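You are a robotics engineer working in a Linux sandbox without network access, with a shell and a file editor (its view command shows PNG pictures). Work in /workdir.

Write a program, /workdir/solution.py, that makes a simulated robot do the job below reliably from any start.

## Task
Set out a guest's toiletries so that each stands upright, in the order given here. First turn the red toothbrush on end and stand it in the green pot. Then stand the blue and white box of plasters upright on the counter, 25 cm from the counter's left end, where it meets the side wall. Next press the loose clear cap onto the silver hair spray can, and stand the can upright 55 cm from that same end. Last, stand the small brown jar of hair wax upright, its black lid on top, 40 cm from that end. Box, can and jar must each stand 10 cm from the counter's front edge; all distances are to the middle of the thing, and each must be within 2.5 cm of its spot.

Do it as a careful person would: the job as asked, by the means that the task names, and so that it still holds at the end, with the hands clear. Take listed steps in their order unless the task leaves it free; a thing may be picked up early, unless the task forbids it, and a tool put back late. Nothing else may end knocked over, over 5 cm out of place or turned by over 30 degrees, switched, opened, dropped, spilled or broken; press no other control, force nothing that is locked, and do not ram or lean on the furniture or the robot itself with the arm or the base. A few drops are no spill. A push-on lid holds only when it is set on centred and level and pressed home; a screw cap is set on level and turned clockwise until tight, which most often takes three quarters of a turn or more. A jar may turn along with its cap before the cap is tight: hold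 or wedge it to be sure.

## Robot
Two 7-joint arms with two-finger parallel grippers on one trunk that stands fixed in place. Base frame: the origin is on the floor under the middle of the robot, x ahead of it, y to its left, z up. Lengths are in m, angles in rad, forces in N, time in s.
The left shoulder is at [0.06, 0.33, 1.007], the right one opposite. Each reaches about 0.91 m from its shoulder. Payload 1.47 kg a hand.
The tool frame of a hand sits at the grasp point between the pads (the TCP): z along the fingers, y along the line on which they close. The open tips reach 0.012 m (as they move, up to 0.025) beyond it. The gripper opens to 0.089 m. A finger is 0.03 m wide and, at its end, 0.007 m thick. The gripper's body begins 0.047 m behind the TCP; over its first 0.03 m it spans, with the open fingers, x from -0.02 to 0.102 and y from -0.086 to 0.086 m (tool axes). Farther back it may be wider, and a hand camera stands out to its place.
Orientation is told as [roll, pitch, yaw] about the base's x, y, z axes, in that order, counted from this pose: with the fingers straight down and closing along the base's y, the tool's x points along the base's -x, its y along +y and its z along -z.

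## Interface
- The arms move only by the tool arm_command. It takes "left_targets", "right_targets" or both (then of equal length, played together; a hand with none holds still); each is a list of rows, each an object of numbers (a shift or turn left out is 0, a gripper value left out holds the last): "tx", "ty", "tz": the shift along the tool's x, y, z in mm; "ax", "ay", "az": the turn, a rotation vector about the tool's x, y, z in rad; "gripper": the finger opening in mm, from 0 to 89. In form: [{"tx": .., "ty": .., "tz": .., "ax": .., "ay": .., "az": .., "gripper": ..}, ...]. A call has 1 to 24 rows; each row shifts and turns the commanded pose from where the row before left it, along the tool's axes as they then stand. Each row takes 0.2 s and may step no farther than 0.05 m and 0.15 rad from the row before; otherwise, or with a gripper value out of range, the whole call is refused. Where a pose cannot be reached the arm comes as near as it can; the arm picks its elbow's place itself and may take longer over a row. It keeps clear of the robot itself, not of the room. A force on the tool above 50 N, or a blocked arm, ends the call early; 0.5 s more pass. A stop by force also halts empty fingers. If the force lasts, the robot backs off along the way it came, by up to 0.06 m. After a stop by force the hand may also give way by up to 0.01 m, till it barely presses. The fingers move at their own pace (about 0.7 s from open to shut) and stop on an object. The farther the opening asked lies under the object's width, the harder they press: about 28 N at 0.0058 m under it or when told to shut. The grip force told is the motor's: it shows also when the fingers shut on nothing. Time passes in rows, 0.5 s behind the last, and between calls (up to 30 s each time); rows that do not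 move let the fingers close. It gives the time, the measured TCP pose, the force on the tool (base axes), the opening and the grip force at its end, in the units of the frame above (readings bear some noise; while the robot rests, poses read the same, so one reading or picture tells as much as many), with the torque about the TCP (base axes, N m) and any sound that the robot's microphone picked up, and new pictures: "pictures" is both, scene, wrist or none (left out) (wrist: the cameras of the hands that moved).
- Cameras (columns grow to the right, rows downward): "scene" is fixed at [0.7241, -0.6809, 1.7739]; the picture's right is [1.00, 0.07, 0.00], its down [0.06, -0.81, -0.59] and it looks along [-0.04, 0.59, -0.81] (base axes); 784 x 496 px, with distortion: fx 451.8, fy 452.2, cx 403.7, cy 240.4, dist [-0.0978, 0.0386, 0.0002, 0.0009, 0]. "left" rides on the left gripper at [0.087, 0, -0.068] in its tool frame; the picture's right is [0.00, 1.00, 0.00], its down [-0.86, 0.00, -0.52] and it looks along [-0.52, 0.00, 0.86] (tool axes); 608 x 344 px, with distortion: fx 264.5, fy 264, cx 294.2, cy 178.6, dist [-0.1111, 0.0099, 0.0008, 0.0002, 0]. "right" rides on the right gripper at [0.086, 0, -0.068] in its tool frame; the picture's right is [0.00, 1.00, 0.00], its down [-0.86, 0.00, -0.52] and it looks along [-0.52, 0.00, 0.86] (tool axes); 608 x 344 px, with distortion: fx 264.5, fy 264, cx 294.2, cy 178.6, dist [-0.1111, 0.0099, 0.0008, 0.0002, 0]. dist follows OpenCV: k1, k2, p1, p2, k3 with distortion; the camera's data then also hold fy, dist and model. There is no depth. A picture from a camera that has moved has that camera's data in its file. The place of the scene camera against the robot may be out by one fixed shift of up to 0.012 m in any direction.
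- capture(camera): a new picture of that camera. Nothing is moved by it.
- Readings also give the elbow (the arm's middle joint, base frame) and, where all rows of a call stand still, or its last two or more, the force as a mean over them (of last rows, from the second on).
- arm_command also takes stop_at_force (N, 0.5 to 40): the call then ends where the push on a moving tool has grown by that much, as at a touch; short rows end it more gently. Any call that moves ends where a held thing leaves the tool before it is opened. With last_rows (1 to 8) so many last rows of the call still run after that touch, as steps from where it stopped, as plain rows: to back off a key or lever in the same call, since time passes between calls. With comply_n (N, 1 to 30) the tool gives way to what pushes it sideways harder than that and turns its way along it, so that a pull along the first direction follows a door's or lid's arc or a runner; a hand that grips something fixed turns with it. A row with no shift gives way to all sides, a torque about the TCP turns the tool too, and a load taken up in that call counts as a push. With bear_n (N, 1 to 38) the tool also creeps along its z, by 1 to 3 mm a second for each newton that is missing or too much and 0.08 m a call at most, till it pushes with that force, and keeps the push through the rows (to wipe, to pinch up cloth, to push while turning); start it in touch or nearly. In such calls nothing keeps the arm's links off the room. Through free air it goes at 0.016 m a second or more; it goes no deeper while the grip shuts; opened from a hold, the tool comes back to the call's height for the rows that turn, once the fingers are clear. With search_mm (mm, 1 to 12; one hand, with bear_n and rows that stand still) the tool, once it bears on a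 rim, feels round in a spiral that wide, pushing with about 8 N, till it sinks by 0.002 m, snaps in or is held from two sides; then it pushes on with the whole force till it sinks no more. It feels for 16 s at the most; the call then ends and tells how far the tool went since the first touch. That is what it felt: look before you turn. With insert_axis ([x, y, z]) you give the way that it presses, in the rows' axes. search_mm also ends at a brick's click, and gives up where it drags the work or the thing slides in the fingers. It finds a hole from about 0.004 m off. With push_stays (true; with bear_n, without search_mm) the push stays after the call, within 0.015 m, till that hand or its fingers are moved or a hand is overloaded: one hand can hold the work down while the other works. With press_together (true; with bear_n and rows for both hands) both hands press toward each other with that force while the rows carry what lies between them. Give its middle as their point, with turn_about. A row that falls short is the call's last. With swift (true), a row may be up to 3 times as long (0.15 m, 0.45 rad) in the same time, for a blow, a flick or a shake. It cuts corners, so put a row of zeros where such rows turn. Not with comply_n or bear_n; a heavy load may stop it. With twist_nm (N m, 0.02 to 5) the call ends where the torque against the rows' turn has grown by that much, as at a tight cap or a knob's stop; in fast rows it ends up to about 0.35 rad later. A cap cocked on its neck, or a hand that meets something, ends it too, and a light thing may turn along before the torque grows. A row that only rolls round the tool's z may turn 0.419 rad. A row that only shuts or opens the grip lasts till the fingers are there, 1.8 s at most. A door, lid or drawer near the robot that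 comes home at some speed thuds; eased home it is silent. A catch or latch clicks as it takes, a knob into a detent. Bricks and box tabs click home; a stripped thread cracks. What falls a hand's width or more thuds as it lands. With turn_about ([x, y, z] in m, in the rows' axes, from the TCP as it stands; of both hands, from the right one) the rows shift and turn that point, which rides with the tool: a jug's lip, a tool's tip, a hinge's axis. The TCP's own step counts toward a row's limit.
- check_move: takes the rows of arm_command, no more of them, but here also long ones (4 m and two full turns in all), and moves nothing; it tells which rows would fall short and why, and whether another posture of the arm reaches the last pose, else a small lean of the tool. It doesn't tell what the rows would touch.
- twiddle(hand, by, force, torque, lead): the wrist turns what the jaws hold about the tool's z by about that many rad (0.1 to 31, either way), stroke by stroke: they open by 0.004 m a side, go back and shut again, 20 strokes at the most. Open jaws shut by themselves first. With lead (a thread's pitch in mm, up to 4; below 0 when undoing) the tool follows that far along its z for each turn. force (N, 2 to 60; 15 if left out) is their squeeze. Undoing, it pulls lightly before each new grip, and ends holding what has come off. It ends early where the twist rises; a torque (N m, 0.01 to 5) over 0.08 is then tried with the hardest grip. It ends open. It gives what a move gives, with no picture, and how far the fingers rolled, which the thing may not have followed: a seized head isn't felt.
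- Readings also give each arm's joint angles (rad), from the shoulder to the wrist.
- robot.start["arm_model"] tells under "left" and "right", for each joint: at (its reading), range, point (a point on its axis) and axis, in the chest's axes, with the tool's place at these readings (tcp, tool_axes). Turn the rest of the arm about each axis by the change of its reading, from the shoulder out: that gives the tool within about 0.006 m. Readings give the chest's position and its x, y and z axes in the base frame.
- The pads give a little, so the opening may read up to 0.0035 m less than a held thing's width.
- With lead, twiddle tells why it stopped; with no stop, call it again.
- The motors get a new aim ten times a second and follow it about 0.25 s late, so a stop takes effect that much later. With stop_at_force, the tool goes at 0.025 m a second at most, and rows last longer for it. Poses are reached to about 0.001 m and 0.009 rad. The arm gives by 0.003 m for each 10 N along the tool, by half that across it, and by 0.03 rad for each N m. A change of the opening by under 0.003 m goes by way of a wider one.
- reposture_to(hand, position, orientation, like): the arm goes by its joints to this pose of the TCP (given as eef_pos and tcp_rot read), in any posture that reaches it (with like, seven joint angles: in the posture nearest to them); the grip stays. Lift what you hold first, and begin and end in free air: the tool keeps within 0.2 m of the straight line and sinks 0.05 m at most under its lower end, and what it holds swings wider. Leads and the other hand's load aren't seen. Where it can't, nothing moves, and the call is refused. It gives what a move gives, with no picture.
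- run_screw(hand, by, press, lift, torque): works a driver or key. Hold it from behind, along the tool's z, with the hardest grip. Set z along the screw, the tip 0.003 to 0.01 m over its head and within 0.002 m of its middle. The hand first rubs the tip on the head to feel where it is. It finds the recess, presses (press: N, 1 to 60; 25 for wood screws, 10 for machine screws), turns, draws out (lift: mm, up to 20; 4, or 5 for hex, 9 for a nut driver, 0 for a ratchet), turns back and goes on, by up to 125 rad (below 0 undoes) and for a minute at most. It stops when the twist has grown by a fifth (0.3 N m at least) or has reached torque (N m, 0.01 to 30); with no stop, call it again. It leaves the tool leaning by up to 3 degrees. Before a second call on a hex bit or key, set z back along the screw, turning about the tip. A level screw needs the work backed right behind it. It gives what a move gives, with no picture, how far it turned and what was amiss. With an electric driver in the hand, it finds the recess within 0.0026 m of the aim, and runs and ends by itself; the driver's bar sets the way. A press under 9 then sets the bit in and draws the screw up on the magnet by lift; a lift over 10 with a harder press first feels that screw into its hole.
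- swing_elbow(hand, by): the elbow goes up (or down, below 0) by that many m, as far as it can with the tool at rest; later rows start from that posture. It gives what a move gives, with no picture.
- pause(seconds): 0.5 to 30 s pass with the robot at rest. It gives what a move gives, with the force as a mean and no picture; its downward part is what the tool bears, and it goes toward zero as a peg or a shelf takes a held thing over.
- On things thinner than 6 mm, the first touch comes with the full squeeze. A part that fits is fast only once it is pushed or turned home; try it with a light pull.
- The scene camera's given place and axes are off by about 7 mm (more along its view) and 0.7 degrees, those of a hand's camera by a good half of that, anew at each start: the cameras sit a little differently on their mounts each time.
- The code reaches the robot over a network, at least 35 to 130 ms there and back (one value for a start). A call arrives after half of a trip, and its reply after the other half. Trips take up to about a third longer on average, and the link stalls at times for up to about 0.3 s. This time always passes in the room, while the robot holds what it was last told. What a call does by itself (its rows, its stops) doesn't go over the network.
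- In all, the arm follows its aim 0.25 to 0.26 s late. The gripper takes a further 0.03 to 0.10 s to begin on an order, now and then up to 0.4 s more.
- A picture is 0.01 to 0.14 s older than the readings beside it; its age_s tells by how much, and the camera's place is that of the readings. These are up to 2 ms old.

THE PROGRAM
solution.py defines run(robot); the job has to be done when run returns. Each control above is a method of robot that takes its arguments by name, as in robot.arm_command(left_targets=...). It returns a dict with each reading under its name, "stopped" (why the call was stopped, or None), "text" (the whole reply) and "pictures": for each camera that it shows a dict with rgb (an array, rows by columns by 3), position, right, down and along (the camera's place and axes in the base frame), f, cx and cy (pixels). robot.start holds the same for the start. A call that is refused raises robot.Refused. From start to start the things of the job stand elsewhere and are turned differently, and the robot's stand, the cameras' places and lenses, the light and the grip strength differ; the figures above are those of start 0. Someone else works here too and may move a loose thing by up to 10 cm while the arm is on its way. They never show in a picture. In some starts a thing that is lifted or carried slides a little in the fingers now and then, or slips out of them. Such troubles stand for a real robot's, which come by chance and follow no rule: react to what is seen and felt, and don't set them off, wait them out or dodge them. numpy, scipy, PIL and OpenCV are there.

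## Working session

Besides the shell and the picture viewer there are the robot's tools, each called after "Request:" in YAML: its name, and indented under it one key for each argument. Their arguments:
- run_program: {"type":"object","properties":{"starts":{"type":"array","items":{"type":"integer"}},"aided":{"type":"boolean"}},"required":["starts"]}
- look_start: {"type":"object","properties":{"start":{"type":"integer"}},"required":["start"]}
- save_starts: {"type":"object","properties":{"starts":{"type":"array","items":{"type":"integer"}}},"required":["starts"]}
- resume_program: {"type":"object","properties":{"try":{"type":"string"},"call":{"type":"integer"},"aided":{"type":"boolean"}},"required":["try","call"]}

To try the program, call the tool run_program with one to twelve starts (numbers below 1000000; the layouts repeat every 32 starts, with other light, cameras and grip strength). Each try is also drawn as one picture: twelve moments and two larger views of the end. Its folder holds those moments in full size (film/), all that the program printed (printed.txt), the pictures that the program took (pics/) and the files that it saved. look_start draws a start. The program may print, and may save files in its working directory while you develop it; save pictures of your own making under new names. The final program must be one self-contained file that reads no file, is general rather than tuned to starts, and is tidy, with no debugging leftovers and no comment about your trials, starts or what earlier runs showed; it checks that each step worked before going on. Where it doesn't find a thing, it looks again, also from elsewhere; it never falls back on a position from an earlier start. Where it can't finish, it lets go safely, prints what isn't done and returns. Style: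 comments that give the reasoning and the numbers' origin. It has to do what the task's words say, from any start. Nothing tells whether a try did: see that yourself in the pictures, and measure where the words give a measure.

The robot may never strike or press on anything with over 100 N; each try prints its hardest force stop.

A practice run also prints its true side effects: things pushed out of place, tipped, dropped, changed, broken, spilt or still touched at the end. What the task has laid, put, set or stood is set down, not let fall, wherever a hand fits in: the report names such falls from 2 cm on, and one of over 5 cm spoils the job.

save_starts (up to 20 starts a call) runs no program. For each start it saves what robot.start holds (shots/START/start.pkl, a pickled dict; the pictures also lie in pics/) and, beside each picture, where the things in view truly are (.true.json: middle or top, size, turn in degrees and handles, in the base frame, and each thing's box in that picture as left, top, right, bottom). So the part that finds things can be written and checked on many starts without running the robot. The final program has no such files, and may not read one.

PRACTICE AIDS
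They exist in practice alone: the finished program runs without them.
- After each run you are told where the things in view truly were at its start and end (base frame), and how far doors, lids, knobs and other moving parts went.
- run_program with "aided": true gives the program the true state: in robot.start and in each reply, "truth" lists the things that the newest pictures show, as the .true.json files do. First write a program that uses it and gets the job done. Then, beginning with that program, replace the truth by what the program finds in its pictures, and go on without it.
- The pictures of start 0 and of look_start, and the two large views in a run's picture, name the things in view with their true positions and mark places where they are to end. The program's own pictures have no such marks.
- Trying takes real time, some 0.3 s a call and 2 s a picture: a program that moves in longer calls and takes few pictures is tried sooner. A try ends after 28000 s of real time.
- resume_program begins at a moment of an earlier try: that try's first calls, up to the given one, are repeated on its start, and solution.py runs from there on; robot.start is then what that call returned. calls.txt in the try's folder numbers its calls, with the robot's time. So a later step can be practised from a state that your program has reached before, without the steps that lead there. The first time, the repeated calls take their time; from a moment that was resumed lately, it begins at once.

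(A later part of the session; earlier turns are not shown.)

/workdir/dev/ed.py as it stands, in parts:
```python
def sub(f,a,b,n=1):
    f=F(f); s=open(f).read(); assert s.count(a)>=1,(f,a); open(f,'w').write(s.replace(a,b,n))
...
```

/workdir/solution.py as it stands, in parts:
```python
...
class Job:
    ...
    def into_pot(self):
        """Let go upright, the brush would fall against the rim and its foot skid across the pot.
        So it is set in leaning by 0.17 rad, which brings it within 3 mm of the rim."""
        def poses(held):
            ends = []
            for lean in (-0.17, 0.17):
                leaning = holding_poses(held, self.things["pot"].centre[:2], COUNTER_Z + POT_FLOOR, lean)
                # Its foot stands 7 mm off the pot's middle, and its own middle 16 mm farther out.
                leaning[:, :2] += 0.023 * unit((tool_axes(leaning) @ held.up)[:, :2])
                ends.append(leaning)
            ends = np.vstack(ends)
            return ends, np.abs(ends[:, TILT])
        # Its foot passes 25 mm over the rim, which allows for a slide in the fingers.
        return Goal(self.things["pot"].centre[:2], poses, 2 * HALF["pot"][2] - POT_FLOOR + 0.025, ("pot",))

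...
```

```bash
cd /workdir/dev; cp -r parts parts_043; sed -n 15,45p parts/10_geometry.py; python - <<'E'
from ed import *
sub(60,"So it is set in leaning by 0.17 rad, which brings it within 3 mm of the rim.","So it is set in leaning by 0.12 rad and off centre, which brings it within 2 mm of the rim.")
sub(60,"for lean in (-0.17, 0.17):","for lean in (-0.12, 0.12):")
sub(60,"# Its foot stands 7 mm off the pot's middle, and its own middle 16 mm farther out.","# Its foot stands 13 mm off the pot's middle, and its own middle 11 mm farther out.")
sub(60,"leaning[:, :2] += 0.023 *","leaning[:, :2] += 0.024 *")
E
./build.sh; awk 'length>120' ../solution.py | wc -l; cat dry.py | head -40
```

```text
FROM_WALL = {"box": 0.25, "capped can": 0.55, "jar": 0.40}

COUNTER_Z = 0.816                   # height of the counter top
UP = np.array([0.0, 0.0, 1.0])
LYING = (-np.pi / 2, np.pi / 2)     # turns that lay a standing thing down

# Half sizes along each thing's own axes; its z points up when it stands as it should.
HALF = {
    "brush": (0.007, 0.007, 0.095),
    "handle": (0.007, 0.007, 0.095),    # the brush again, as it is known while its head is in the hand
    "pot": (0.039, 0.039, 0.050),
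    "box": (0.036, 0.013, 0.0525),
    "can": (0.023, 0.023, 0.1025),      # with the spray button
    "capped can": (0.026, 0.026, 0.1055),
    "cap": (0.026, 0.026, 0.030),
    "jar": (0.028, 0.028, 0.036),       # with the lid
}
POT_FLOOR = 0.006     # thickness of the pot's bottom
CAP_SEAT = 0.151      # height of the cap's rim over the can's foot once it is home


def unit(v):
    return v / np.maximum(np.linalg.norm(v, axis=-1, keepdims=True), 1e-12)


def wrap(angle):
    return (angle + np.pi) % (2 * np.pi) - np.pi


def turn(axis, angle):
    """Rotation matrices about the x (0), y (1) or z (2) axis, for any shape of angle."""
1922 lines
0
# kinematic stand-in for the robot: checks plans on the saved starts (no perception)
import pickle,json,sys,glob,types,time,numpy as np
from scipy.spatial.transform import Rotation as Rot
src='\n\n\n'.join(open(f).read().strip('\n') for f in sorted(glob.glob('/workdir/dev/parts/[1-6]*.py')))+'\n'
open('/tmp/dry_all.py','w').write(src); S=types.ModuleType('dry_all'); sys.modules['dry_all']=S; exec(compile(src,'/tmp/dry_all.py','exec'),S.__dict__)
NAMES={'brush':'toothbrush','pot':'toothbrush pot','box':'box of plasters','can':'hair spray can','cap':'hair spray cap','jar':'hair wax tin'}
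def r2(v): return np.round(np.asarray(v,float),2).tolist()
class Fake:
    class Refused(Exception):pass
    def __init__(s,i):
        s.start=pickle.load(open(f'/workdir/shots/{i}/start.pkl','rb')); T={}
        for c in ['scene','left','right']:
            for t in json.load(open(f'/workdir/shots/{i}/pics/000_{c}.true.json'))['things']:
                if 'centre' not in t and t['name']=='toothbrush pot': t=dict(t,centre=t['top'],yaw=0)
                T.setdefault(t['name'],t)
        j=T['hair wax tin']['centre']; T.setdefault('hair spray cap',dict(name='hair spray cap',centre=[j[0],j[1]+.1,.846],yaw=0))
        s.st={k:v for k,v in s.start.items() if k not in('pictures','truth')}; s.st.update(text='',stopped=None)
        s.arm={h:S.Arm(s.start['arm_model'][h],[0,0,1.007],np.eye(3)) for h in('left','right')}
        c=T['short counter']['top']; s.counter=S.Counter(np.array([c[0]-.385,c[1]+.31]),0.0); s.things={}; s.rows=0; s.out=[]; s.w=0; s.heavy=0
        for n,N in NAMES.items():
            c=np.array(T[N]['centre']); yaw=np.radians(T[N].get('yaw',0))
            s.things[n]=S.resting(n,S.turn(2,yaw)@S.turn(1,np.pi/2)).moved(c*[1,1,0],np.eye(3)) if n=='brush' else S.standing(n,c,yaw if n=='box' else 0)
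    def arm_command(s,left_targets=None,right_targets=None,**k):
        h='left' if left_targets else 'right'; rows=left_targets or right_targets; s.rows+=len(rows)
        p=np.array(s.st[h+'_eef_pos']);R=Rot.from_euler('xyz',s.st[h+'_tcp_rot']).as_matrix()@np.diag([-1.,1,-1]); path=[]
        for r in rows:
            d=np.array([r.get(k,0) for k in('tx','ty','tz')])/1000;a=np.array([r.get(k,0) for k in('ax','ay','az')])
            assert np.linalg.norm(d)<=0.05 and np.linalg.norm(a)<=0.15,(d,a)
            p=p+R@d;R=R@Rot.from_rotvec(a).as_matrix(); path.append(S.pose_from(p,R,0))
            if 'gripper' in r: s.st[h+'_finger_gap']=r['gripper']/1000 or s.w
        Q=s.arm[h].follow(np.array(s.st[h+'_joint angles']),np.array([path]))[0][0]; q=Q[-1]
        if h=='left':
            P,A,_=s.arm[h].forward(Q); a=A[:,3,1]; s.nl=getattr(s,'nl',0)+1
            b=A[:,5,1]
            if s.nl>1: s.cw=min(getattr(s,'cw',1),(s.counter.corner[1]-(P[:,5,1]+np.maximum(.083*b,-.048*b)+.0375*np.sqrt(1-b*b))).min())
            if s.nl>1: s.cl=min(getattr(s,'cl',1),(s.counter.corner[1]-(P[:,3,1]+.11*a+.048*np.sqrt(1-a*a))).min())
        s.st[h+'_joint angles']=q;s.st[h+'_eef_pos']=p;s.st[h+'_tcp_rot']=Rot.from_matrix(R@np.diag([-1.,1,-1])).as_euler('xyz')
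        return dict(s.st)
    def reposture_to(s,hand,position,orientation,like):
        q=np.array(like); s.out.append('UNBEND' if s.st[hand+'_joint angles'][5]<0 else 'tuck')
```

Request:
run_program:
  starts: [3000,3001,3002,3003,3004,3005,3006,3007,3008,3009,3010,3011]

```text
start 3000: the program ran to its end; ended at 251 s after 125 calls; force stops 0; side effects: none; picture: runs/046_start3000/film.png
truly, at the start (base frame, m): toothbrush middle [0.422, -0.329, 0.824], turned -86.0 degrees; toothbrush pot top [0.585, -0.424, 0.822], turned 99.0 degrees; box of plasters middle [0.692, 0.487, 0.868], turned -40.0 degrees; short counter top [0.765, 0.22, 0.816], turned -90.0 degrees; hair spray can middle [0.508, -0.02, 0.91], turned -130.0 degrees; hair wax tin middle [0.58, 0.13, 0.85], turned -90.0 degrees; spray button middle [0.508, -0.02, 1.013], slid to -0.0 (shut 0.0, open 0.003); wax tin lid middle [0.58, 0.13, 0.88], turned -90.0 degrees; hair spray cap middle [0.58, 0.23, 0.846], turned -90.0 degrees
truly, at the end (base frame, m): toothbrush middle [0.599, -0.446, 0.916], turned -44.0 degrees; toothbrush pot top [0.585, -0.424, 0.822], turned 99.0 degrees; box of plasters middle [0.481, 0.278, 0.868], turned -90.0 degrees; short counter top [0.765, 0.22, 0.816], turned -90.0 degrees; hair spray can middle [0.48, -0.022, 0.91], turned -115.0 degrees; hair wax tin middle [0.482, 0.126, 0.85], turned -90.0 degrees; spray button middle [0.48, -0.022, 1.013], slid to -0.0 (shut 0.0, open 0.003); hair spray cap middle [0.48, -0.022, 0.997], turned -165.0 degrees; wax tin lid middle [0.482, 0.126, 0.88], turned -90.0 degrees; nail brush middle [0.73, 0.13, 0.833], turned -5.0 degrees; toothbrush pot middle [0.585, -0.424, 0.866], turned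 99.0 degrees; sponge middle [0.73, 0.02, 0.832]
truly, parts that move: spray button slides from 0 (shut) to 3 (open) mm: -0 at the start, -0 to -0 on the way, -0 at the end; left cupboard door turns from 0 (shut) to 95 (open) degrees: 0 at the start, 0 to 0 on the way, 0 at the end; soap pump slides from 0 (shut) to 15 (open) mm: -0 at the start, -0 to -0 on the way, -0 at the end; drain stopper slides from 0 (shut) to 11 (open) mm: -0 at the start, -0 to -0 on the way, -0 at the end; shower gel bottle flip lid turns from 0 (shut) to 150 (open) degrees: -0 at the start, -0 to -0 on the way, -0 at the end; conditioner bottle flip lid turns from 0 (shut) to 150 (open) degrees: -0 at the start, -0 to -0 on the way, -0 at the end; cream cleaner flip lid turns from 0 (shut) to 150 (open) degrees: -0 at the start, -0 to -0 on the way, -0 at the end; top towel drawer slides from 0 (shut) to 400 (open) mm: 0 at the start, 0 to 0 on the way, 0 at the end
Done: the toothbrush stands in the pot, and box, capped can and jar stand on their spots.

start 3001: the program ran to its end; ended at 320 s after 153 calls; force stops 0; side effects: none; picture: runs/046_start3001/film.png
truly, at the start (base frame, m): toothbrush middle [0.405, -0.147, 0.824], turned 91.0 degrees; toothbrush pot top [0.409, -0.368, 0.822], turned 78.0 degrees; box of plasters middle [0.414, 0.21, 0.868], turned -40.0 degrees; short counter top [0.715, 0.22, 0.816], turned -90.0 degrees; hair spray can middle [0.575, -0.067, 0.91], turned -10.0 degrees; hair wax tin middle [0.53, 0.13, 0.85], turned -90.0 degrees; spray button middle [0.575, -0.067, 1.013], slid to -0.0 (shut 0.0, open 0.003); wax tin lid middle [0.53, 0.13, 0.88], turned -90.0 degrees; hair spray cap middle [0.53, 0.23, 0.846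], turned -90.0 degrees; nail brush middle [0.68, 0.13, 0.833], turned -5.0 degrees
truly, at the end (base frame, m): toothbrush middle [0.407, -0.394, 0.917], turned -90.0 degrees; toothbrush pot top [0.409, -0.368, 0.822], turned 78.0 degrees; box of plasters middle [0.429, 0.287, 0.868], turned -90.0 degrees; short counter top [0.715, 0.22, 0.816], turned -90.0 degrees; hair spray can middle [0.428, -0.016, 0.91], turned -10.0 degrees; hair wax tin middle [0.429, 0.133, 0.85], turned -90.0 degrees; spray button middle [0.428, -0.016, 1.013], slid to -0.0 (shut 0.0, open 0.003); hair spray cap middle [0.428, -0.016, 0.997], turned -90.0 degrees; wax tin lid middle [0.429, 0.133, 0.88], turned -90.0 degrees; toothbrush pot middle [0.409, -0.368, 0.866], turned 78.0 degrees; nail brush middle [0.68, 0.13, 0.833], turned -5.0 degrees; sponge middle [0.68, 0.02, 0.832]
truly, parts that move: spray button slides from 0 (shut) to 3 (open) mm: -0 at the start, -0 to -0 on the way, -0 at the end; top towel drawer slides from 0 (shut) to 400 (open) mm: 0 at the start, 0 to 0 on the way, 0 at the end; left cupboard door turns from 0 (shut) to 95 (open) degrees: 0 at the start, 0 to 0 on the way, 0 at the end; second towel drawer slides from 0 (shut) to 400 (open) mm: 0 at the start, 0 to 0 on the way, 0 at the end; soap pump slides from 0 (shut) to 15 (open) mm: -0 at the start, -0 to -0 on the way, -0 at the end
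Starting anew, as the fingers missed the brush.
Done: the toothbrush stands in the pot, and box, capped can and jar stand on their spots.

start 3002: the program ran to its end; ended at 285 s after 140 calls; force stops 0; side effects: none; picture: runs/046_start3002/film.png
truly, at the start (base frame, m): toothbrush middle [0.535, -0.418, 0.824], turned 94.0 degrees; toothbrush pot top [0.391, -0.282, 0.822], turned 89.0 degrees; box of plasters middle [0.357, 0.392, 0.868], turned -40.0 degrees; short counter top [0.715, 0.17, 0.816], turned -90.0 degrees; hair spray can middle [0.572, -0.106, 0.91], turned 5.0 degrees; hair wax tin middle [0.53, 0.08, 0.85], turned -90.0 degrees; spray button middle [0.572, -0.106, 1.013], slid to -0.0 (shut 0.0, open 0.003); toothbrush pot middle [0.391, -0.282, 0.866], turned 89.0 degrees; wax tin lid middle [0.53, 0.08, 0.88], turned -90.0 degrees; hair spray cap middle [0.53, 0.18, 0.846], turned -90.0 degrees
truly, at the end (base frame, m): toothbrush middle [0.368, -0.27, 0.917], turned 147.0 degrees; toothbrush pot top [0.391, -0.282, 0.822], turned 89.0 degrees; box of plasters middle [0.436, 0.242, 0.868], turned -120.0 degrees; short counter top [0.715, 0.17, 0.816], turned -90.0 degrees; hair spray can middle [0.428, -0.073, 0.91], turned 35.0 degrees; hair wax tin middle [0.43, 0.079, 0.85], turned -90.0 degrees; spray button middle [0.428, -0.073, 1.013], slid to -0.0 (shut 0.0, open 0.003); hair spray cap middle [0.428, -0.073, 0.997], turned -167.0 degrees; wax tin lid middle [0.43, 0.079, 0.88], turned -90.0 degrees; toothbrush pot middle [0.391, -0.282, 0.866], turned 89.0 degrees; nail brush middle [0.68, 0.08, 0.833], turned -5.0 degrees; sponge middle [0.68, -0.03, 0.832]
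truly, parts that move: spray button slides from 0 (shut) to 3 (open) mm: -0 at the start, -0 to -0 on the way, -0 at the end; soap pump slides from 0 (shut) to 15 (open) mm: -0 at the start, -0 to -0 on the way, -0 at the end; drain stopper slides from 0 (shut) to 11 (open) mm: -0 at the start, -0 to -0 on the way, -0 at the end; top towel drawer slides from 0 (shut) to 400 (open) mm: 0 at the start, 0 to 0 on the way, 0 at the end; second towel drawer slides from 0 (shut) to 400 (open) mm: 0 at the start, 0 to 0 on the way, 0 at the end
Starting anew, as the brush has moved.
Done: the toothbrush stands in the pot, and box, capped can and jar stand on their spots.

start 3003: the program ran to its end; ended at 256 s after 128 calls; force stops 0; side effects: none; picture: runs/046_start3003/film.png
truly, at the start (base frame, m): toothbrush middle [0.465, -0.421, 0.824], turned 63.0 degrees; box of plasters middle [0.551, 0.385, 0.868], turned -40.0 degrees; short counter top [0.765, 0.17, 0.816], turned -90.0 degrees; hair spray can middle [0.404, -0.105, 0.91], turned -34.0 degrees; hair wax tin middle [0.58, 0.08, 0.85], turned -90.0 degrees; spray button middle [0.404, -0.105, 1.013], slid to -0.0 (shut 0.0, open 0.003); wax tin lid middle [0.58, 0.08, 0.88], turned -90.0 degrees; hair spray cap middle [0.58, 0.18, 0.846], turned -90.0 degrees; toothbrush pot middle [0.453, -0.233, 0.866], turned -125.0 degrees
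truly, at the end (base frame, m): toothbrush middle [0.467, -0.264, 0.915], turned -59.0 degrees; box of plasters middle [0.481, 0.233, 0.868], turned -90.0 degrees; short counter top [0.765, 0.17, 0.816], turned -90.0 degrees; hair spray can middle [0.484, -0.069, 0.91], turned -33.0 degrees; hair wax tin middle [0.484, 0.08, 0.85], turned -90.0 degrees; spray button middle [0.484, -0.069, 1.013], slid to -0.0 (shut 0.0, open 0.003); hair spray cap middle [0.484, -0.069, 0.997], turned -180.0 degrees; wax tin lid middle [0.484, 0.08, 0.88], turned -90.0 degrees; toothbrush pot middle [0.453, -0.233, 0.866], turned -125.0 degrees; nail brush middle [0.73, 0.08, 0.833], turned -5.0 degrees; sponge middle [0.73, -0.03, 0.832]
truly, parts that move: spray button slides from 0 (shut) to 3 (open) mm: -0 at the start, -0 to -0 on the way, -0 at the end; left cupboard door turns from 0 (shut) to 95 (open) degrees: 0 at the start, 0 to 0 on the way, 0 at the end; top towel drawer slides from 0 (shut) to 400 (open) mm: 0 at the start, 0 to 0 on the way, 0 at the end; second towel drawer slides from 0 (shut) to 400 (open) mm: 0 at the start, 0 to 0 on the way, 0 at the end
Done: the toothbrush stands in the pot, and box, capped can and jar stand on their spots.

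start 3004: the program ran to its end; ended at 234 s after 126 calls; force stops 0; side effects: none; picture: runs/046_start3004/film.png
truly, at the start (base frame, m): toothbrush middle [0.53, -0.158, 0.824], turned 3.0 degrees; toothbrush pot top [0.665, -0.321, 0.823], turned 174.0 degrees; box of plasters middle [0.525, 0.144, 0.868], turned -40.0 degrees; short counter top [0.815, 0.17, 0.816], turned -90.0 degrees; hair spray can middle [0.5, -0.088, 0.91], turned 143.0 degrees; hair wax tin middle [0.63, 0.08, 0.85], turned -90.0 degrees; spray button middle [0.5, -0.088, 1.013], slid to -0.0 (shut 0.0, open 0.003); wax tin lid middle [0.63, 0.08, 0.88], turned -90.0 degrees; hair spray cap middle [0.63, 0.18, 0.846], turned -90.0 degrees
truly, at the end (base frame, m): toothbrush middle [0.685, -0.335, 0.917], turned -30.0 degrees; toothbrush pot top [0.664, -0.321, 0.822], turned 174.0 degrees; box of plasters middle [0.528, 0.236, 0.868], turned -45.0 degrees; short counter top [0.815, 0.17, 0.816], turned -90.0 degrees; hair spray can middle [0.529, -0.068, 0.91], turned 128.0 degrees; hair wax tin middle [0.529, 0.081, 0.85], turned -60.0 degrees; spray button middle [0.529, -0.068, 1.013], slid to -0.0 (shut 0.0, open 0.003); hair spray cap middle [0.529, -0.068, 0.997], turned -180.0 degrees; wax tin lid middle [0.529, 0.081, 0.88], turned -60.0 degrees; nail brush middle [0.78, 0.08, 0.833], turned -5.0 degrees; sponge middle [0.78, -0.03, 0.832]
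truly, parts that move: spray button slides from 0 (shut) to 3 (open) mm: -0 at the start, -0 to -0 on the way, -0 at the end; top towel drawer slides from 0 (shut) to 400 (open) mm: 0 at the start, 0 to 0 on the way, 0 at the end; left cupboard door turns from 0 (shut) to 95 (open) degrees: 0 at the start, 0 to 0 on the way, 0 at the end; soap pump slides from 0 (shut) to 15 (open) mm: -0 at the start, -0 to -0 on the way, -0 at the end; drain stopper slides from 0 (shut) to 11 (open) mm: -0 at the start, -0 to -0 on the way, -0 at the end; second towel drawer slides from 0 (shut) to 400 (open) mm: 0 at the start, 0 to 0 on the way, 0 at the end
Done: the toothbrush stands in the pot, and box, capped can and jar stand on their spots.

start 3005: the program ran to its end; ended at 311 s after 164 calls; force stops 0; side effects: none; picture: runs/046_start3005/film.png
truly, at the start (base frame, m): toothbrush middle [0.497, -0.31, 0.824], turned 165.0 degrees; toothbrush pot top [0.597, -0.094, 0.822], turned 39.0 degrees; box of plasters middle [0.559, 0.492, 0.868], turned -40.0 degrees; short counter top [0.765, 0.22, 0.816], turned -90.0 degrees; hair spray can middle [0.565, 0.056, 0.91], turned 154.0 degrees; hair wax tin middle [0.58, 0.13, 0.85], turned -90.0 degrees; spray button middle [0.565, 0.056, 1.013], slid to -0.0 (shut 0.0, open 0.003); toothbrush pot middle [0.597, -0.094, 0.866], turned 39.0 degrees; wax tin lid middle [0.58, 0.13, 0.88], turned -90.0 degrees; hair spray cap middle [0.58, 0.23, 0.846], turned -90.0 degrees
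truly, at the end (base frame, m): toothbrush middle [0.599, -0.068, 0.917], turned 94.0 degrees; toothbrush pot top [0.597, -0.094, 0.822], turned 39.0 degrees; box of plasters middle [0.482, 0.285, 0.868], turned -90.0 degrees; short counter top [0.765, 0.22, 0.816], turned -90.0 degrees; hair spray can middle [0.484, -0.017, 0.91], turned 154.0 degrees; hair wax tin middle [0.483, 0.133, 0.85], turned -90.0 degrees; spray button middle [0.484, -0.017, 1.013], slid to -0.0 (shut 0.0, open 0.003); hair spray cap middle [0.484, -0.017, 0.997], turned -165.0 degrees; wax tin lid middle [0.483, 0.133, 0.88], turned -90.0 degrees; toothbrush pot middle [0.597, -0.094, 0.866], turned 39.0 degrees; nail brush middle [0.73, 0.13, 0.833], turned -5.0 degrees; sponge middle [0.73, 0.02, 0.832]
truly, parts that move: spray button slides from 0 (shut) to 3 (open) mm: -0 at the start, -0 to -0 on the way, -0 at the end; left cupboard door turns from 0 (shut) to 95 (open) degrees: 0 at the start, 0 to 0 on the way, 0 at the end; soap pump slides from 0 (shut) to 15 (open) mm: -0 at the start, -0 to -0 on the way, -0 at the end; top towel drawer slides from 0 (shut) to 400 (open) mm: 0 at the start, 0 to 0 on the way, 0 at the end; second towel drawer slides from 0 (shut) to 400 (open) mm: 0 at the start, 0 to 0 on the way, 0 at the end
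Starting anew, as the brush did not come down on its place.
Starting anew, as the brush did not come down on its place.
Done: the toothbrush stands in the pot, and box, capped can and jar stand on their spots.

start 3006: the program ran to its end; ended at 251 s after 130 calls; force stops 0; side effects: none; picture: runs/046_start3006/film.png
truly, at the start (base frame, m): toothbrush middle [0.444, -0.19, 0.824], turned -94.0 degrees; toothbrush pot top [0.447, -0.392, 0.822], turned -121.0 degrees; box of plasters middle [0.492, 0.326, 0.868], turned -40.0 degrees; short counter top [0.715, 0.22, 0.816], turned -90.0 degrees; hair spray can middle [0.503, -0.062, 0.91], turned 87.0 degrees; hair wax tin middle [0.53, 0.13, 0.85], turned -90.0 degrees; spray button middle [0.503, -0.062, 1.013], slid to -0.0 (shut 0.0, open 0.003); wax tin lid middle [0.53, 0.13, 0.88], turned -90.0 degrees; hair spray cap middle [0.53, 0.23, 0.846], turned -90.0 degrees; toothbrush pot middle [0.447, -0.392, 0.866], turned -121.0 degrees
truly, at the end (base frame, m): toothbrush middle [0.468, -0.377, 0.916], turned 48.0 degrees; toothbrush pot top [0.447, -0.392, 0.822], turned -121.0 degrees; box of plasters middle [0.431, 0.283, 0.868], turned -90.0 degrees; short counter top [0.715, 0.22, 0.816], turned -90.0 degrees; hair spray can middle [0.432, -0.02, 0.91], turned 103.0 degrees; hair wax tin middle [0.431, 0.13, 0.85], turned -75.0 degrees; spray button middle [0.432, -0.02, 1.013], slid to -0.0 (shut 0.0, open 0.003); hair spray cap middle [0.432, -0.02, 0.997], turned -105.0 degrees; wax tin lid middle [0.431, 0.13, 0.88], turned -75.0 degrees; toothbrush pot middle [0.447, -0.392, 0.866], turned -121.0 degrees; nail brush middle [0.68, 0.13, 0.833], turned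 -5.0 degrees; sponge middle [0.68, 0.02, 0.832]
truly, parts that move: spray button slides from 0 (shut) to 3 (open) mm: -0 at the start, -0 to -0 on the way, -0 at the end; left cupboard door turns from 0 (shut) to 95 (open) degrees: 0 at the start, 0 to 0 on the way, 0 at the end; top towel drawer slides from 0 (shut) to 400 (open) mm: 0 at the start, 0 to 0 on the way, 0 at the end; second towel drawer slides from 0 (shut) to 400 (open) mm: 0 at the start, 0 to 0 on the way, 0 at the end; soap pump slides from 0 (shut) to 15 (open) mm: -0 at the start, -0 to -0 on the way, -0 at the end
Done: the toothbrush stands in the pot, and box, capped can and jar stand on their spots.

start 3007: the program ran to its end; ended at 235 s after 124 calls; force stops 0; side effects: none; picture: runs/046_start3007/film.png
truly, at the start (base frame, m): toothbrush middle [0.401, -0.127, 0.824], turned 95.0 degrees; toothbrush pot top [0.541, -0.156, 0.822], turned -124.0 degrees; box of plasters middle [0.582, 0.486, 0.868], turned -40.0 degrees; short counter top [0.765, 0.27, 0.816], turned -90.0 degrees; hair spray can middle [0.535, 0.011, 0.91], turned -137.0 degrees; hair wax tin middle [0.58, 0.18, 0.85], turned -90.0 degrees; spray button middle [0.535, 0.011, 1.013], slid to -0.0 (shut 0.0, open 0.003); toothbrush pot middle [0.541, -0.156, 0.866], turned -124.0 degrees; wax tin lid middle [0.58, 0.18, 0.88], turned -90.0 degrees
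truly, at the end (base frame, m): toothbrush middle [0.563, -0.17, 0.917], turned -27.0 degrees; toothbrush pot top [0.541, -0.156, 0.822], turned -124.0 degrees; box of plasters middle [0.485, 0.329, 0.868], turned -90.0 degrees; short counter top [0.765, 0.27, 0.816], turned -90.0 degrees; hair spray can middle [0.484, 0.029, 0.91], turned -137.0 degrees; hair wax tin middle [0.483, 0.18, 0.85], turned -90.0 degrees; spray button middle [0.484, 0.029, 1.013], slid to -0.0 (shut 0.0, open 0.003); hair spray cap middle [0.484, 0.029, 0.997], turned 165.0 degrees; wax tin lid middle [0.483, 0.18, 0.88], turned -90.0 degrees; nail brush middle [0.73, 0.18, 0.833], turned -5.0 degrees; sponge middle [0.73, 0.07, 0.832]
truly, parts that move: spray button slides from 0 (shut) to 3 (open) mm: -0 at the start, -0 to -0 on the way, -0 at the end; left cupboard door turns from 0 (shut) to 95 (open) degrees: 0 at the start, 0 to 0 on the way, 0 at the end; soap pump slides from 0 (shut) to 15 (open) mm: -0 at the start, -0 to -0 on the way, -0 at the end; top towel drawer slides from 0 (shut) to 400 (open) mm: 0 at the start, 0 to 0 on the way, 0 at the end; second towel drawer slides from 0 (shut) to 400 (open) mm: 0 at the start, 0 to 0 on the way, 0 at the end
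Done: the toothbrush stands in the pot, and box, capped can and jar stand on their spots.

start 3008: the program ran to its end; ended at 545 s after 226 calls; force stops 0; side effects: none; picture: runs/046_start3008/film.png
truly, at the start (base frame, m): toothbrush middle [0.555, -0.188, 0.824], turned -165.0 degrees; toothbrush pot top [0.521, -0.435, 0.822], turned 84.0 degrees; box of plasters middle [0.568, 0.338, 0.868], turned -40.0 degrees; short counter top [0.815, 0.17, 0.816], turned -90.0 degrees; hair spray can middle [0.645, -0.111, 0.91], turned -167.0 degrees; hair wax tin middle [0.63, 0.08, 0.85], turned -90.0 degrees; spray button middle [0.645, -0.111, 1.013], slid to -0.0 (shut 0.0, open 0.003); wax tin lid middle [0.63, 0.08, 0.88], turned -90.0 degrees; hair spray cap middle [0.63, 0.18, 0.846], turned -90.0 degrees; toothbrush pot middle [0.521, -0.435, 0.866], turned 84.0 degrees
truly, at the end (base frame, m): toothbrush middle [0.529, -0.46, 0.917], turned -56.0 degrees; toothbrush pot top [0.521, -0.435, 0.822], turned 84.0 degrees; box of plasters middle [0.53, 0.23, 0.868], turned -90.0 degrees; short counter top [0.815, 0.17, 0.816], turned -90.0 degrees; hair spray can middle [0.531, -0.071, 0.91], turned -137.0 degrees; hair wax tin middle [0.53, 0.08, 0.85], turned -90.0 degrees; spray button middle [0.531, -0.071, 1.013], slid to -0.0 (shut 0.0, open 0.003); hair spray cap middle [0.531, -0.071, 0.997], turned 172.0 degrees; wax tin lid middle [0.53, 0.08, 0.88], turned -90.0 degrees; toothbrush pot middle [0.521, -0.435, 0.866], turned 84.0 degrees; nail brush middle [0.78, 0.08, 0.833], turned -5.0 degrees; sponge middle [0.78, -0.03, 0.832]
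truly, parts that move: spray button slides from 0 (shut) to 3 (open) mm: -0 at the start, -0 to -0 on the way, -0 at the end; left cupboard door turns from 0 (shut) to 95 (open) degrees: 0 at the start, 0 to 0 on the way, 0 at the end; top towel drawer slides from 0 (shut) to 400 (open) mm: 0 at the start, 0 to 0 on the way, 0 at the end; second towel drawer slides from 0 (shut) to 400 (open) mm: 0 at the start, 0 to 0 on the way, 0 at the end; soap pump slides from 0 (shut) to 15 (open) mm: -0 at the start, -0 to -0 on the way, -0 at the end
Stopped: too many attempts to check the result. Not done: .

start 3009: the program ran to its end; ended at 250 s after 127 calls; force stops 0; side effects: none; picture: runs/046_start3009/film.png
truly, at the start (base frame, m): toothbrush middle [0.47, -0.477, 0.824], turned 96.0 degrees; toothbrush pot top [0.525, -0.303, 0.822], turned 18.0 degrees; box of plasters middle [0.409, 0.427, 0.868], turned -40.0 degrees; short counter top [0.765, 0.17, 0.816], turned -90.0 degrees; hair spray can middle [0.552, -0.012, 0.91], turned -64.0 degrees; hair wax tin middle [0.58, 0.08, 0.85], turned -90.0 degrees; spray button middle [0.552, -0.012, 1.013], slid to -0.0 (shut 0.0, open 0.003); wax tin lid middle [0.58, 0.08, 0.88], turned -90.0 degrees; hair spray cap middle [0.58, 0.18, 0.846], turned -90.0 degrees; toothbrush pot middle [0.525, -0.303, 0.866], turned 18.0 degrees
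truly, at the end (base frame, m): toothbrush middle [0.538, -0.281, 0.916], turned 64.0 degrees; toothbrush pot top [0.525, -0.303, 0.822], turned 18.0 degrees; box of plasters middle [0.478, 0.234, 0.868], turned -120.0 degrees; short counter top [0.765, 0.17, 0.816], turned -90.0 degrees; hair spray can middle [0.479, -0.062, 0.91], turned -64.0 degrees; hair wax tin middle [0.482, 0.087, 0.85], turned -77.0 degrees; spray button middle [0.479, -0.062, 1.013], slid to -0.0 (shut 0.0, open 0.003); hair spray cap middle [0.479, -0.062, 0.997], turned -179.0 degrees; wax tin lid middle [0.482, 0.087, 0.88], turned -77.0 degrees; toothbrush pot middle [0.525, -0.303, 0.866], turned 18.0 degrees; nail brush middle [0.73, 0.08, 0.833], turned -5.0 degrees; sponge middle [0.73, -0.03, 0.832]
truly, parts that move: spray button slides from 0 (shut) to 3 (open) mm: -0 at the start, -0 to -0 on the way, -0 at the end; left cupboard door turns from 0 (shut) to 95 (open) degrees: 0 at the start, 0 to 0 on the way, 0 at the end; top towel drawer slides from 0 (shut) to 400 (open) mm: 0 at the start, 0 to 0 on the way, 0 at the end; second towel drawer slides from 0 (shut) to 400 (open) mm: 0 at the start, 0 to 0 on the way, 0 at the end
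Done: the toothbrush stands in the pot, and box, capped can and jar stand on their spots.

start 3010: the program ran to its end; ended at 246 s after 126 calls; force stops 0; side effects: none; picture: runs/046_start3010/film.png
truly, at the start (base frame, m): toothbrush middle [0.51, -0.4, 0.824], turned -159.0 degrees; toothbrush pot top [0.508, -0.21, 0.822], turned 59.0 degrees; box of plasters middle [0.524, 0.403, 0.868], turned -40.0 degrees; short counter top [0.765, 0.22, 0.816], turned -90.0 degrees; hair spray can middle [0.396, 0.011, 0.91], turned 91.0 degrees; hair wax tin middle [0.58, 0.13, 0.85], turned -90.0 degrees; spray button middle [0.396, 0.011, 1.013], slid to -0.0 (shut 0.0, open 0.003); toothbrush pot middle [0.508, -0.21, 0.866], turned 59.0 degrees; wax tin lid middle [0.58, 0.13, 0.88], turned -90.0 degrees; hair spray cap middle [0.58, 0.23, 0.846], turned -90.0 degrees
truly, at the end (base frame, m): toothbrush middle [0.5, -0.185, 0.917], turned 105.0 degrees; toothbrush pot top [0.508, -0.21, 0.822], turned 59.0 degrees; box of plasters middle [0.482, 0.275, 0.868], turned -90.0 degrees; short counter top [0.765, 0.22, 0.816], turned -90.0 degrees; hair spray can middle [0.48, -0.023, 0.91], turned 91.0 degrees; hair wax tin middle [0.482, 0.127, 0.85], turned -90.0 degrees; spray button middle [0.48, -0.023, 1.013], slid to -0.0 (shut 0.0, open 0.003); hair spray cap middle [0.48, -0.023, 0.997], turned -180.0 degrees; wax tin lid middle [0.482, 0.127, 0.88], turned -90.0 degrees; nail brush middle [0.73, 0.13, 0.833], turned -5.0 degrees; sponge middle [0.73, 0.02, 0.832]; toothbrush pot middle [0.508, -0.21, 0.866], turned 59.0 degrees
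truly, parts that move: spray button slides from 0 (shut) to 3 (open) mm: -0 at the start, -0 to -0 on the way, -0 at the end; left cupboard door turns from 0 (shut) to 95 (open) degrees: 0 at the start, 0 to 0 on the way, 0 at the end; top towel drawer slides from 0 (shut) to 400 (open) mm: 0 at the start, 0 to 0 on the way, 0 at the end; second towel drawer slides from 0 (shut) to 400 (open) mm: 0 at the start, 0 to 0 on the way, 0 at the end
Done: the toothbrush stands in the pot, and box, capped can and jar stand on their spots.

start 3011: the program ran to its end; ended at 251 s after 126 calls; force stops 0; side effects: none; picture: runs/046_start3011/film.png
truly, at the start (base frame, m): toothbrush middle [0.521, -0.362, 0.824], turned -90.0 degrees; toothbrush pot top [0.432, -0.2, 0.822], turned 109.0 degrees; box of plasters middle [0.561, 0.476, 0.868], turned -40.0 degrees; short counter top [0.765, 0.22, 0.816], turned -90.0 degrees; hair spray can middle [0.503, 0.109, 0.91], turned 73.0 degrees; hair wax tin middle [0.58, 0.13, 0.85], turned -90.0 degrees; spray button middle [0.503, 0.109, 1.013], slid to -0.0 (shut 0.0, open 0.003); toothbrush pot middle [0.432, -0.2, 0.866], turned 109.0 degrees; wax tin lid middle [0.58, 0.13, 0.88], turned -90.0 degrees
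truly, at the end (base frame, m): toothbrush middle [0.431, -0.173, 0.916], turned 89.0 degrees; toothbrush pot top [0.431, -0.2, 0.822], turned 116.0 degrees; box of plasters middle [0.48, 0.287, 0.868], turned 90.0 degrees; short counter top [0.765, 0.22, 0.816], turned -90.0 degrees; hair spray can middle [0.479, -0.017, 0.91], turned 59.0 degrees; hair wax tin middle [0.482, 0.132, 0.85], turned -105.0 degrees; spray button middle [0.479, -0.017, 1.013], slid to -0.0 (shut 0.0, open 0.003); hair spray cap middle [0.479, -0.017, 0.997], turned -104.0 degrees; wax tin lid middle [0.482, 0.132, 0.88], turned -105.0 degrees; nail brush middle [0.73, 0.13, 0.833], turned -5.0 degrees; toothbrush pot middle [0.431, -0.2, 0.866], turned 116.0 degrees; sponge middle [0.73, 0.02, 0.832]
truly, parts that move: spray button slides from 0 (shut) to 3 (open) mm: -0 at the start, -0 to -0 on the way, -0 at the end; drain stopper slides from 0 (shut) to 11 (open) mm: -0 at the start, -0 to -0 on the way, -0 at the end; left cupboard door turns from 0 (shut) to 95 (open) degrees: 0 at the start, 0 to 0 on the way, 0 at the end; top towel drawer slides from 0 (shut) to 400 (open) mm: 0 at the start, 0 to 0 on the way, 0 at the end; second towel drawer slides from 0 (shut) to 400 (open) mm: 0 at the start, 0 to 0 on the way, 0 at the end
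Done: the toothbrush stands in the pot, and box, capped can and jar stand on their spots.
```

```bash
cd /workdir; ls runs/046_start3008 runs/046_start3008/pics | head -120; sed -n 120,160p runs/046_start3008/calls.txt | cut -c1-220
```

```text
runs/046_start3008:
calls.txt
film
film.png
pics
printed.txt
solution.py

runs/046_start3008/pics:
000_left.json
000_left.png
000_right.json
000_right.png
000_scene.json
000_scene.png
005_right.json
005_right.png
009_left.json
009_left.png
011_left.json
011_left.png
016_right.json
016_right.png
017_left.json
017_left.png
020_right.json
020_right.png
021_left.json
021_left.png
025_right.json
025_right.png
036_right.json
036_right.png
037_left.json
037_left.png
040_left.json
040_left.png
045_left.json
045_left.png
053_right.json
053_right.png
055_right.json
055_right.png
058_right.json
058_right.png
064_left.json
064_left.png
065_right.json
065_right.png
067_left.json
067_left.png
068_right.json
068_right.png
072_left.json
072_left.png
079_left.json
079_left.png
080_right.json
080_right.png
085_left.json
085_left.png
086_right.json
086_right.png
090_left.json
090_left.png
091_right.json
091_right.png
093_left.json
093_left.png
094_right.json
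094_right.png
098_left.json
098_left.png
106_left.json
106_left.png
107_right.json
107_right.png
117_left.json
117_left.png
118_right.json
118_right.png
123_left.json
123_left.png
124_right.json
124_right.png
127_left.json
127_left.png
128_right.json
128_right.png
130_left.json
130_left.png
131_right.json
131_right.png
135_left.json
135_left.png
141_left.json
141_left.png
142_right.json
142_right.png
147_left.json
147_left.png
148_right.json
148_right.png
153_right.json
153_right.png
156_left.json
156_left.png
159_right.json
159_right.png
161_right.json
161_right.png
164_right.json
164_right.png
168_left.json
168_left.png
170_right.json
170_right.png
172_right.json
172_right.png
176_right.json
120 254.9 s arm_command
121 255.9 s arm_command
122 257.7 s arm_command
123 257.8 s capture
124 258.1 s capture
125 264.1 s arm_command
126 264.9 s arm_command
127 269.6 s arm_command
128 269.7 s capture
129 276.0 s arm_command
130 280.7 s arm_command
131 280.8 s capture
132 285.9 s arm_command
133 286.0 s capture
134 288.4 s arm_command
135 288.6 s capture
136 295.8 s arm_command
137 297.9 s arm_command
138 298.0 s capture
139 304.3 s arm_command
140 309.0 s arm_command
141 309.1 s capture
142 314.2 s arm_command
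143 314.4 s capture
144 316.8 s arm_command
145 316.9 s capture
146 324.0 s arm_command
147 326.1 s arm_command
148 326.2 s capture
149 332.5 s arm_command
150 337.2 s arm_command
151 337.4 s capture
152 342.4 s arm_command
153 342.5 s capture
154 345.2 s arm_command
155 345.3 s capture
156 352.4 s arm_command
157 354.5 s arm_command
158 354.6 s capture
159 360.9 s arm_command
160 365.6 s arm_command
```

```bash
cd /workdir/dev; cat parts/50_world.py
```

```text
# ---------------------------------------------------------------------------
# What is where: kept up to date from the hands' cameras
# ---------------------------------------------------------------------------

MOVED_BY = 0.12     # someone may move a thing by 10 cm


class Trouble(Exception):
    """Something did not go as planned; the step is begun anew from what is seen now."""


class Stuck(Exception):
    """The job cannot be finished."""


def aimed(eyes, target):
    """Poses that put a hand's camera at each of the eyes and aim it at the target. The camera
    rides at [0.087, 0, -0.068] in the tool frame and looks back past the fingers by 0.54 rad."""
    x, y, z = (eyes - target).T
    poses = np.c_[eyes, np.arctan2(y, x), 0.54 - np.arctan2(np.hypot(x, y), z), 0 * z]
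    poses[:, :3] -= apply(tool_axes(poses), [0.087, 0, -0.068])
    return poses


class World:
    def __init__(self, robot):
        self.robot = robot
        readings = dict(robot.start)
        self.hands = [Hand(robot, side, readings) for side in ("left", "right")]
        self.counter = None
        self.things = {}        # all that rests on the counter, and the brush in the pot
        self.slant = {}         # from how far off and how flatly each was measured
        self.missing = set()    # not where they were last seen
        self.faint = set()      # once taken for gone though they had not moved
        self.surveyed = False   # from then on, a missing thing may have fallen any way up

    @property
    def potted(self):
        return "brush" in self.things and "brush" not in self.missing and self.things["brush"].up[2] > 0.5

    def other(self, hand):
        return self.hands[1 - self.hands.index(hand)]

    def scene(self, hand, without=(), **options):
        things = [thing for name, thing in self.things.items() if name not in without]
        return Scene(self.counter, things, self.other(hand), **options)

    def view(self, hand, picture=None):
        picture = picture or self.robot.capture(camera=hand.side)["pictures"][hand.side]
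        if hand.mount is None and hand.gap > OPEN - 0.002:
            mount, score = calibrated(View(picture, hand.measured(), hand.gap))
            hand.mount = mount if score > 0.3 else None     # the whole outline gets about 0.5
        view = View(picture, hand.measured(), hand.gap, hand.mount)
        view.hide(*self.other(hand).balls())
        return view

    def travel(self, hand, goals, cost):
        """Take an empty hand to one of the goals. False if it has no way to any."""
        ways = plan_travel(self.scene(hand), hand, goals, cost, hand.gap)
        arrived = bool(ways) and hand.move(ways[0][2][1:]) is None
        if hand.twisted and hand.pose[Z] > OVER_ALL + 0.05:     # that manoeuvre may dip by 0.05 m
            hand.straighten()
        return arrived

    def overhead(self, hand, y, from_edge=0.14):
        """Bring a hand's camera straight over the counter, about there, 0.45 m up."""
        shifts = lattice([0, -0.05, -0.1], [0, -0.06, 0.06], [0, 0.05], [0, -0.4, 0.4], [0], [0])
        goals = shifts + [self.counter.corner[0] + from_edge - 0.04, y, COUNTER_Z + 0.345, 0, 0.5, 0]
        return self.travel(hand, goals, np.abs(shifts) @ [20, 20, 20, 2, 0, 0])

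    def stand_by(self, hand):
        """Take a hand out of the other's way, to where it watches the other's half of the counter."""
        left = hand.side == "left"
        eyes = lattice([0.32, 0.26, 0.2], [0.38, 0.32] if left else [-0.52, -0.58], [1.23, 1.29])
        goals = aimed(eyes, np.r_[self.counter.place(0.13, 0.8 if left else 0.42), COUNTER_Z])
        if np.linalg.norm(goals[:, :3] - hand.pose[:3], axis=1).min() > 0.01:
            self.travel(hand, goals, 5 * np.linalg.norm(eyes - eyes[0], axis=1))

    def watch(self, hand, name):
        """Bring a free hand's camera to where it sees a thing past the other arm and the other things."""
        target = self.things[name].centre
        bearing, height, distance = lattice(HEADINGS, (0.5, 0.7, 0.9, 1.1), (0.45, 0.55, 0.38)).T
        rays = distance[:, None] * (turn(2, bearing) @ turn(1, -height))[:, :, 0]
        points = target + rays[:, None] * np.linspace(0.2, 1, 15)[:, None]
        centres, radii = self.other(hand).balls()
        room = (np.linalg.norm(points[..., None, :] - centres, axis=-1) - radii).min((1, 2))
        for thing in self.things.values():
            if thing.name != name:
                room = np.minimum(room, thing.distance(points.T).min(0))
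        # From the other hand's side it also sees best how that one's load has slid.
        cost = 2 * np.abs(np.cos(bearing - self.other(hand).pose[HEADING]))
        cost += 20 * np.abs(distance - 0.47) + 200 * np.clip(0.05 - room, 0, None)
        self.travel(hand, aimed(target + rays, target), cost)

    def free_places(self, name, places):
        """Those of the places that are on the counter and not within another thing."""
        points = np.c_[places, np.full(len(places), COUNTER_Z + 0.02)].T
        free = (self.counter.measure(points)[0] > 0) & (self.counter.room_distance(points) > 0.01)
        for other in self.things.values():
            if other.name not in (name, "brush") and other.name not in self.missing:
                free &= other.distance(points) > 0.003
        return places[free]

    def note(self, thing, views):
        """Take over a measured place, unless a better look has told the same more exactly."""
        name, old = thing.name, self.things.get(thing.name)
        # An error in a line of sight tells the more, the longer and the flatter that line is.
        rays = np.array([view.position - thing.centre for view in views])
        slant = np.min((rays ** 2).sum(1) / np.maximum(rays[:, Z], 0.05))
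        self.missing.discard(name)
        moved = old is None or np.linalg.norm(thing.centre - old.centre) > 0.004 + 0.025 * slant
        if moved or slant < max(0.3, 1.1 * self.slant.get(name, np.inf)):
            self.things[name], self.slant[name] = thing, slant
            if name == "pot" and self.potted:
                self.things["brush"] = self.things["brush"].moved(thing.centre - old.centre, np.eye(3))

    def shows(self, view, name):
        """The share of a thing that the view should show. The can shows through the clear cap."""
        thing = self.things[name]
        loads = [hand.held.moved(*hand.measured()) for hand in self.hands if hand.held]
        others = [other for other in [*self.things.values(), *loads]
                  if other.name != name and (name, other.name) != ("can", "cap")]
        return exposure(view, thing, others) * (np.linalg.norm(thing.centre - view.position) < 0.7)

    def track(self, view, expected=None):
        """Check each thing that the view should show, and the expected one if it shows part of it.
        Returns the names of those that are borne out."""
        seen = set()
        for name, thing in list(self.things.items()):
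            shown = self.shows(view, name)
            if name == "brush" and thing.up[2] > 0.5 or shown < (0.3 if name == expected else 0.75):
                continue
            distance = np.linalg.norm(thing.centre - view.position)
            # A fallen box may hide its colours, so in its known place a good outline has to do.
            trust = 0.65 * (name == "box" and not thing.upright)
            fit, score = fit_on_counter([view], thing, thing.centre[None, :2], 0, trust)
            if score < SURE or name == expected:
                # With outline and colours still about its old place, it has at most been nudged.
                there = outline_is_there(view, thing)
                steps = round((0.027 if there and score > GONE else MOVED_BY) / GRID)
                reach = np.arange(-steps, steps + 1) * GRID
                places = self.free_places(name, thing.centre[:2] + lattice(reach, reach))
                rival, better = fit_on_counter([view], thing, places)
                if better > max(SURE if there else LIKELY + 0.03, score + 0.07):
                    fit, score = rival, better
            if score > LIKELY:
                self.note(fit, [view])
                seen.add(name)
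            elif name in self.faint:
                seen |= {name} if score > GONE else set()
            elif score < GONE and shown > 0.75 and 0.2 < distance < 0.5 and not outline_is_there(view, thing):
                self.missing.add(name)
        return seen

    def look(self, hand, expected=None):
        """Look with both cameras and return the views, the working hand's first. If neither
        bears out the expected thing, the other hand goes where it has a better view."""
        other = self.other(hand)
        own, second = self.view(hand), self.view(other)
        seen = self.track(second) | self.track(own, expected)
        if expected and expected not in seen:
            self.watch(other, expected)
            second = self.view(other)
            if expected not in self.track(second, expected):
                self.missing.add(expected)
        return own, second

    def search_counter(self, views, name):
        """The best fit of a thing anywhere on the counter's front part, in the ways it may rest."""
        lying = resting(name, turn(1, np.pi / 2))
        ways = [(lying if name == "brush" else resting(name, np.eye(3)), 1.0)]
        places = self.counter.place(*lattice(np.arange(0, 0.42, GRID), np.arange(0.01, 1.2, GRID)).T)
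        if self.surveyed and name not in ("brush", "pot"):
            # The outlines of these are much alike, so the likelier ones get the benefit of a doubt.
            ways += [(lying, 0.9)]
            ways += [(resting(name, turn(0, lean)), 0.9) for lean in LYING if name == "box"]
            ways += [(resting(name, turn(1, np.pi)), 0.75)] if name == "jar" else []
        places = self.free_places(name, places)
        # So does a place near the last known one, over a chance likeness among the things at the back.
        far = np.zeros(len(places), bool)
        if name in self.things:
            far = np.linalg.norm(places - self.things[name].centre[:2], axis=1) > 0.2
        fits = [(*fit_on_counter(views, thing, some), weight * doubt) for thing, weight in ways
                for some, doubt in ((places[~far], 1.0), (places[far], 0.75)) if len(some)]
        if self.surveyed and name == "brush":
            fits.append((*fit_in_pot(views, self.things["pot"]), 1.0))
        return max(((thing, score * weight) for thing, score, weight in fits), key=lambda fit: fit[1])

    def join_cap(self, views):
        """If the can fits better with the cap on than without, the two are one thing from now on."""
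        can = self.things["can"]
        (_, bare), (capped, score) = (fit_on_counter(views, resting(name, can.axes), can.centre[None, :2], 0)
                                      for name in ("can", "capped can"))
        if score < max(bare, LIKELY):
            return False
        del self.things["can"], self.things["cap"]
        self.missing -= {"can", "cap"}
        self.note(capped, views)
        return True

    def find(self, views, names):
        """Search the views for these things. Returns whether none is missing any more."""
        for name in names:
            if name == "cap" and self.surveyed and self.join_cap(views):
                continue
            thing, score = self.search_counter(views, name)
            self.missing.add(name)
            if score > LIKELY:
                self.slant.pop(name, None)
                self.note(thing, views)
        return not self.missing

    def find_missing(self):
        """Look from one place after another, nearest first, until nothing is missing."""
        if not self.missing:
            return
        lost = [self.things[name] for name in self.missing if name in self.things]
        middle = np.mean([thing.centre[Y] for thing in lost]) if lost else 0.0
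        measured = [thing for thing in lost if thing.name in self.slant]
        if "capped can" in self.missing:
            # A fall may have knocked the cap off.
            capped = self.things.pop("capped can")
            self.things.update(can=replace(capped, name="can"), cap=replace(capped, name="cap"))
            self.missing ^= {"capped can", "can", "cap"}
        views = []
        for aside, from_edge in ((0.1, 0.14), (-0.1, 0.14), (0, 0.26), (0, 0.04), (0.3, 0.2), (-0.3, 0.2)):
            y = min(middle + aside, self.counter.corner[1] - 0.2)
            hand = self.hands[0 if y > -0.12 else 1]
            if abs(self.other(hand).pose[Y] - y) < 0.35:
                self.stand_by(self.other(hand))
            if self.overhead(hand, y, from_edge):
                views.append(self.view(hand))
                if len(views) > 1 and self.find(views[-2:], sorted(self.missing)):
                    self.faint |= {old.name for old in measured if old.name in self.things
                                   and np.linalg.norm(self.things[old.name].centre - old.centre) < 0.008}
                    return
        raise Stuck("cannot find the " + " and the ".join(sorted(self.missing)))

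    def survey(self):
        """Find the counter and the things, from where the hands start and from three more places."""
        views = [self.view(hand, self.robot.start["pictures"][hand.side]) for hand in self.hands]
        self.counter, _ = find_counter(views)
        left, right = self.hands
        for hand, y in ((right, -0.34), (left, 0.04), (left, 0.26)):
            if self.overhead(hand, y):
                views.append(self.view(hand))
        self.counter, score = find_counter(views)
        if score < GONE:
            raise Stuck("cannot find the counter's front edge and the side wall")
        self.find(views, ["pot", "jar", "box", "can", "cap", "brush"])
        self.find_missing()
        self.surveyed = True
```

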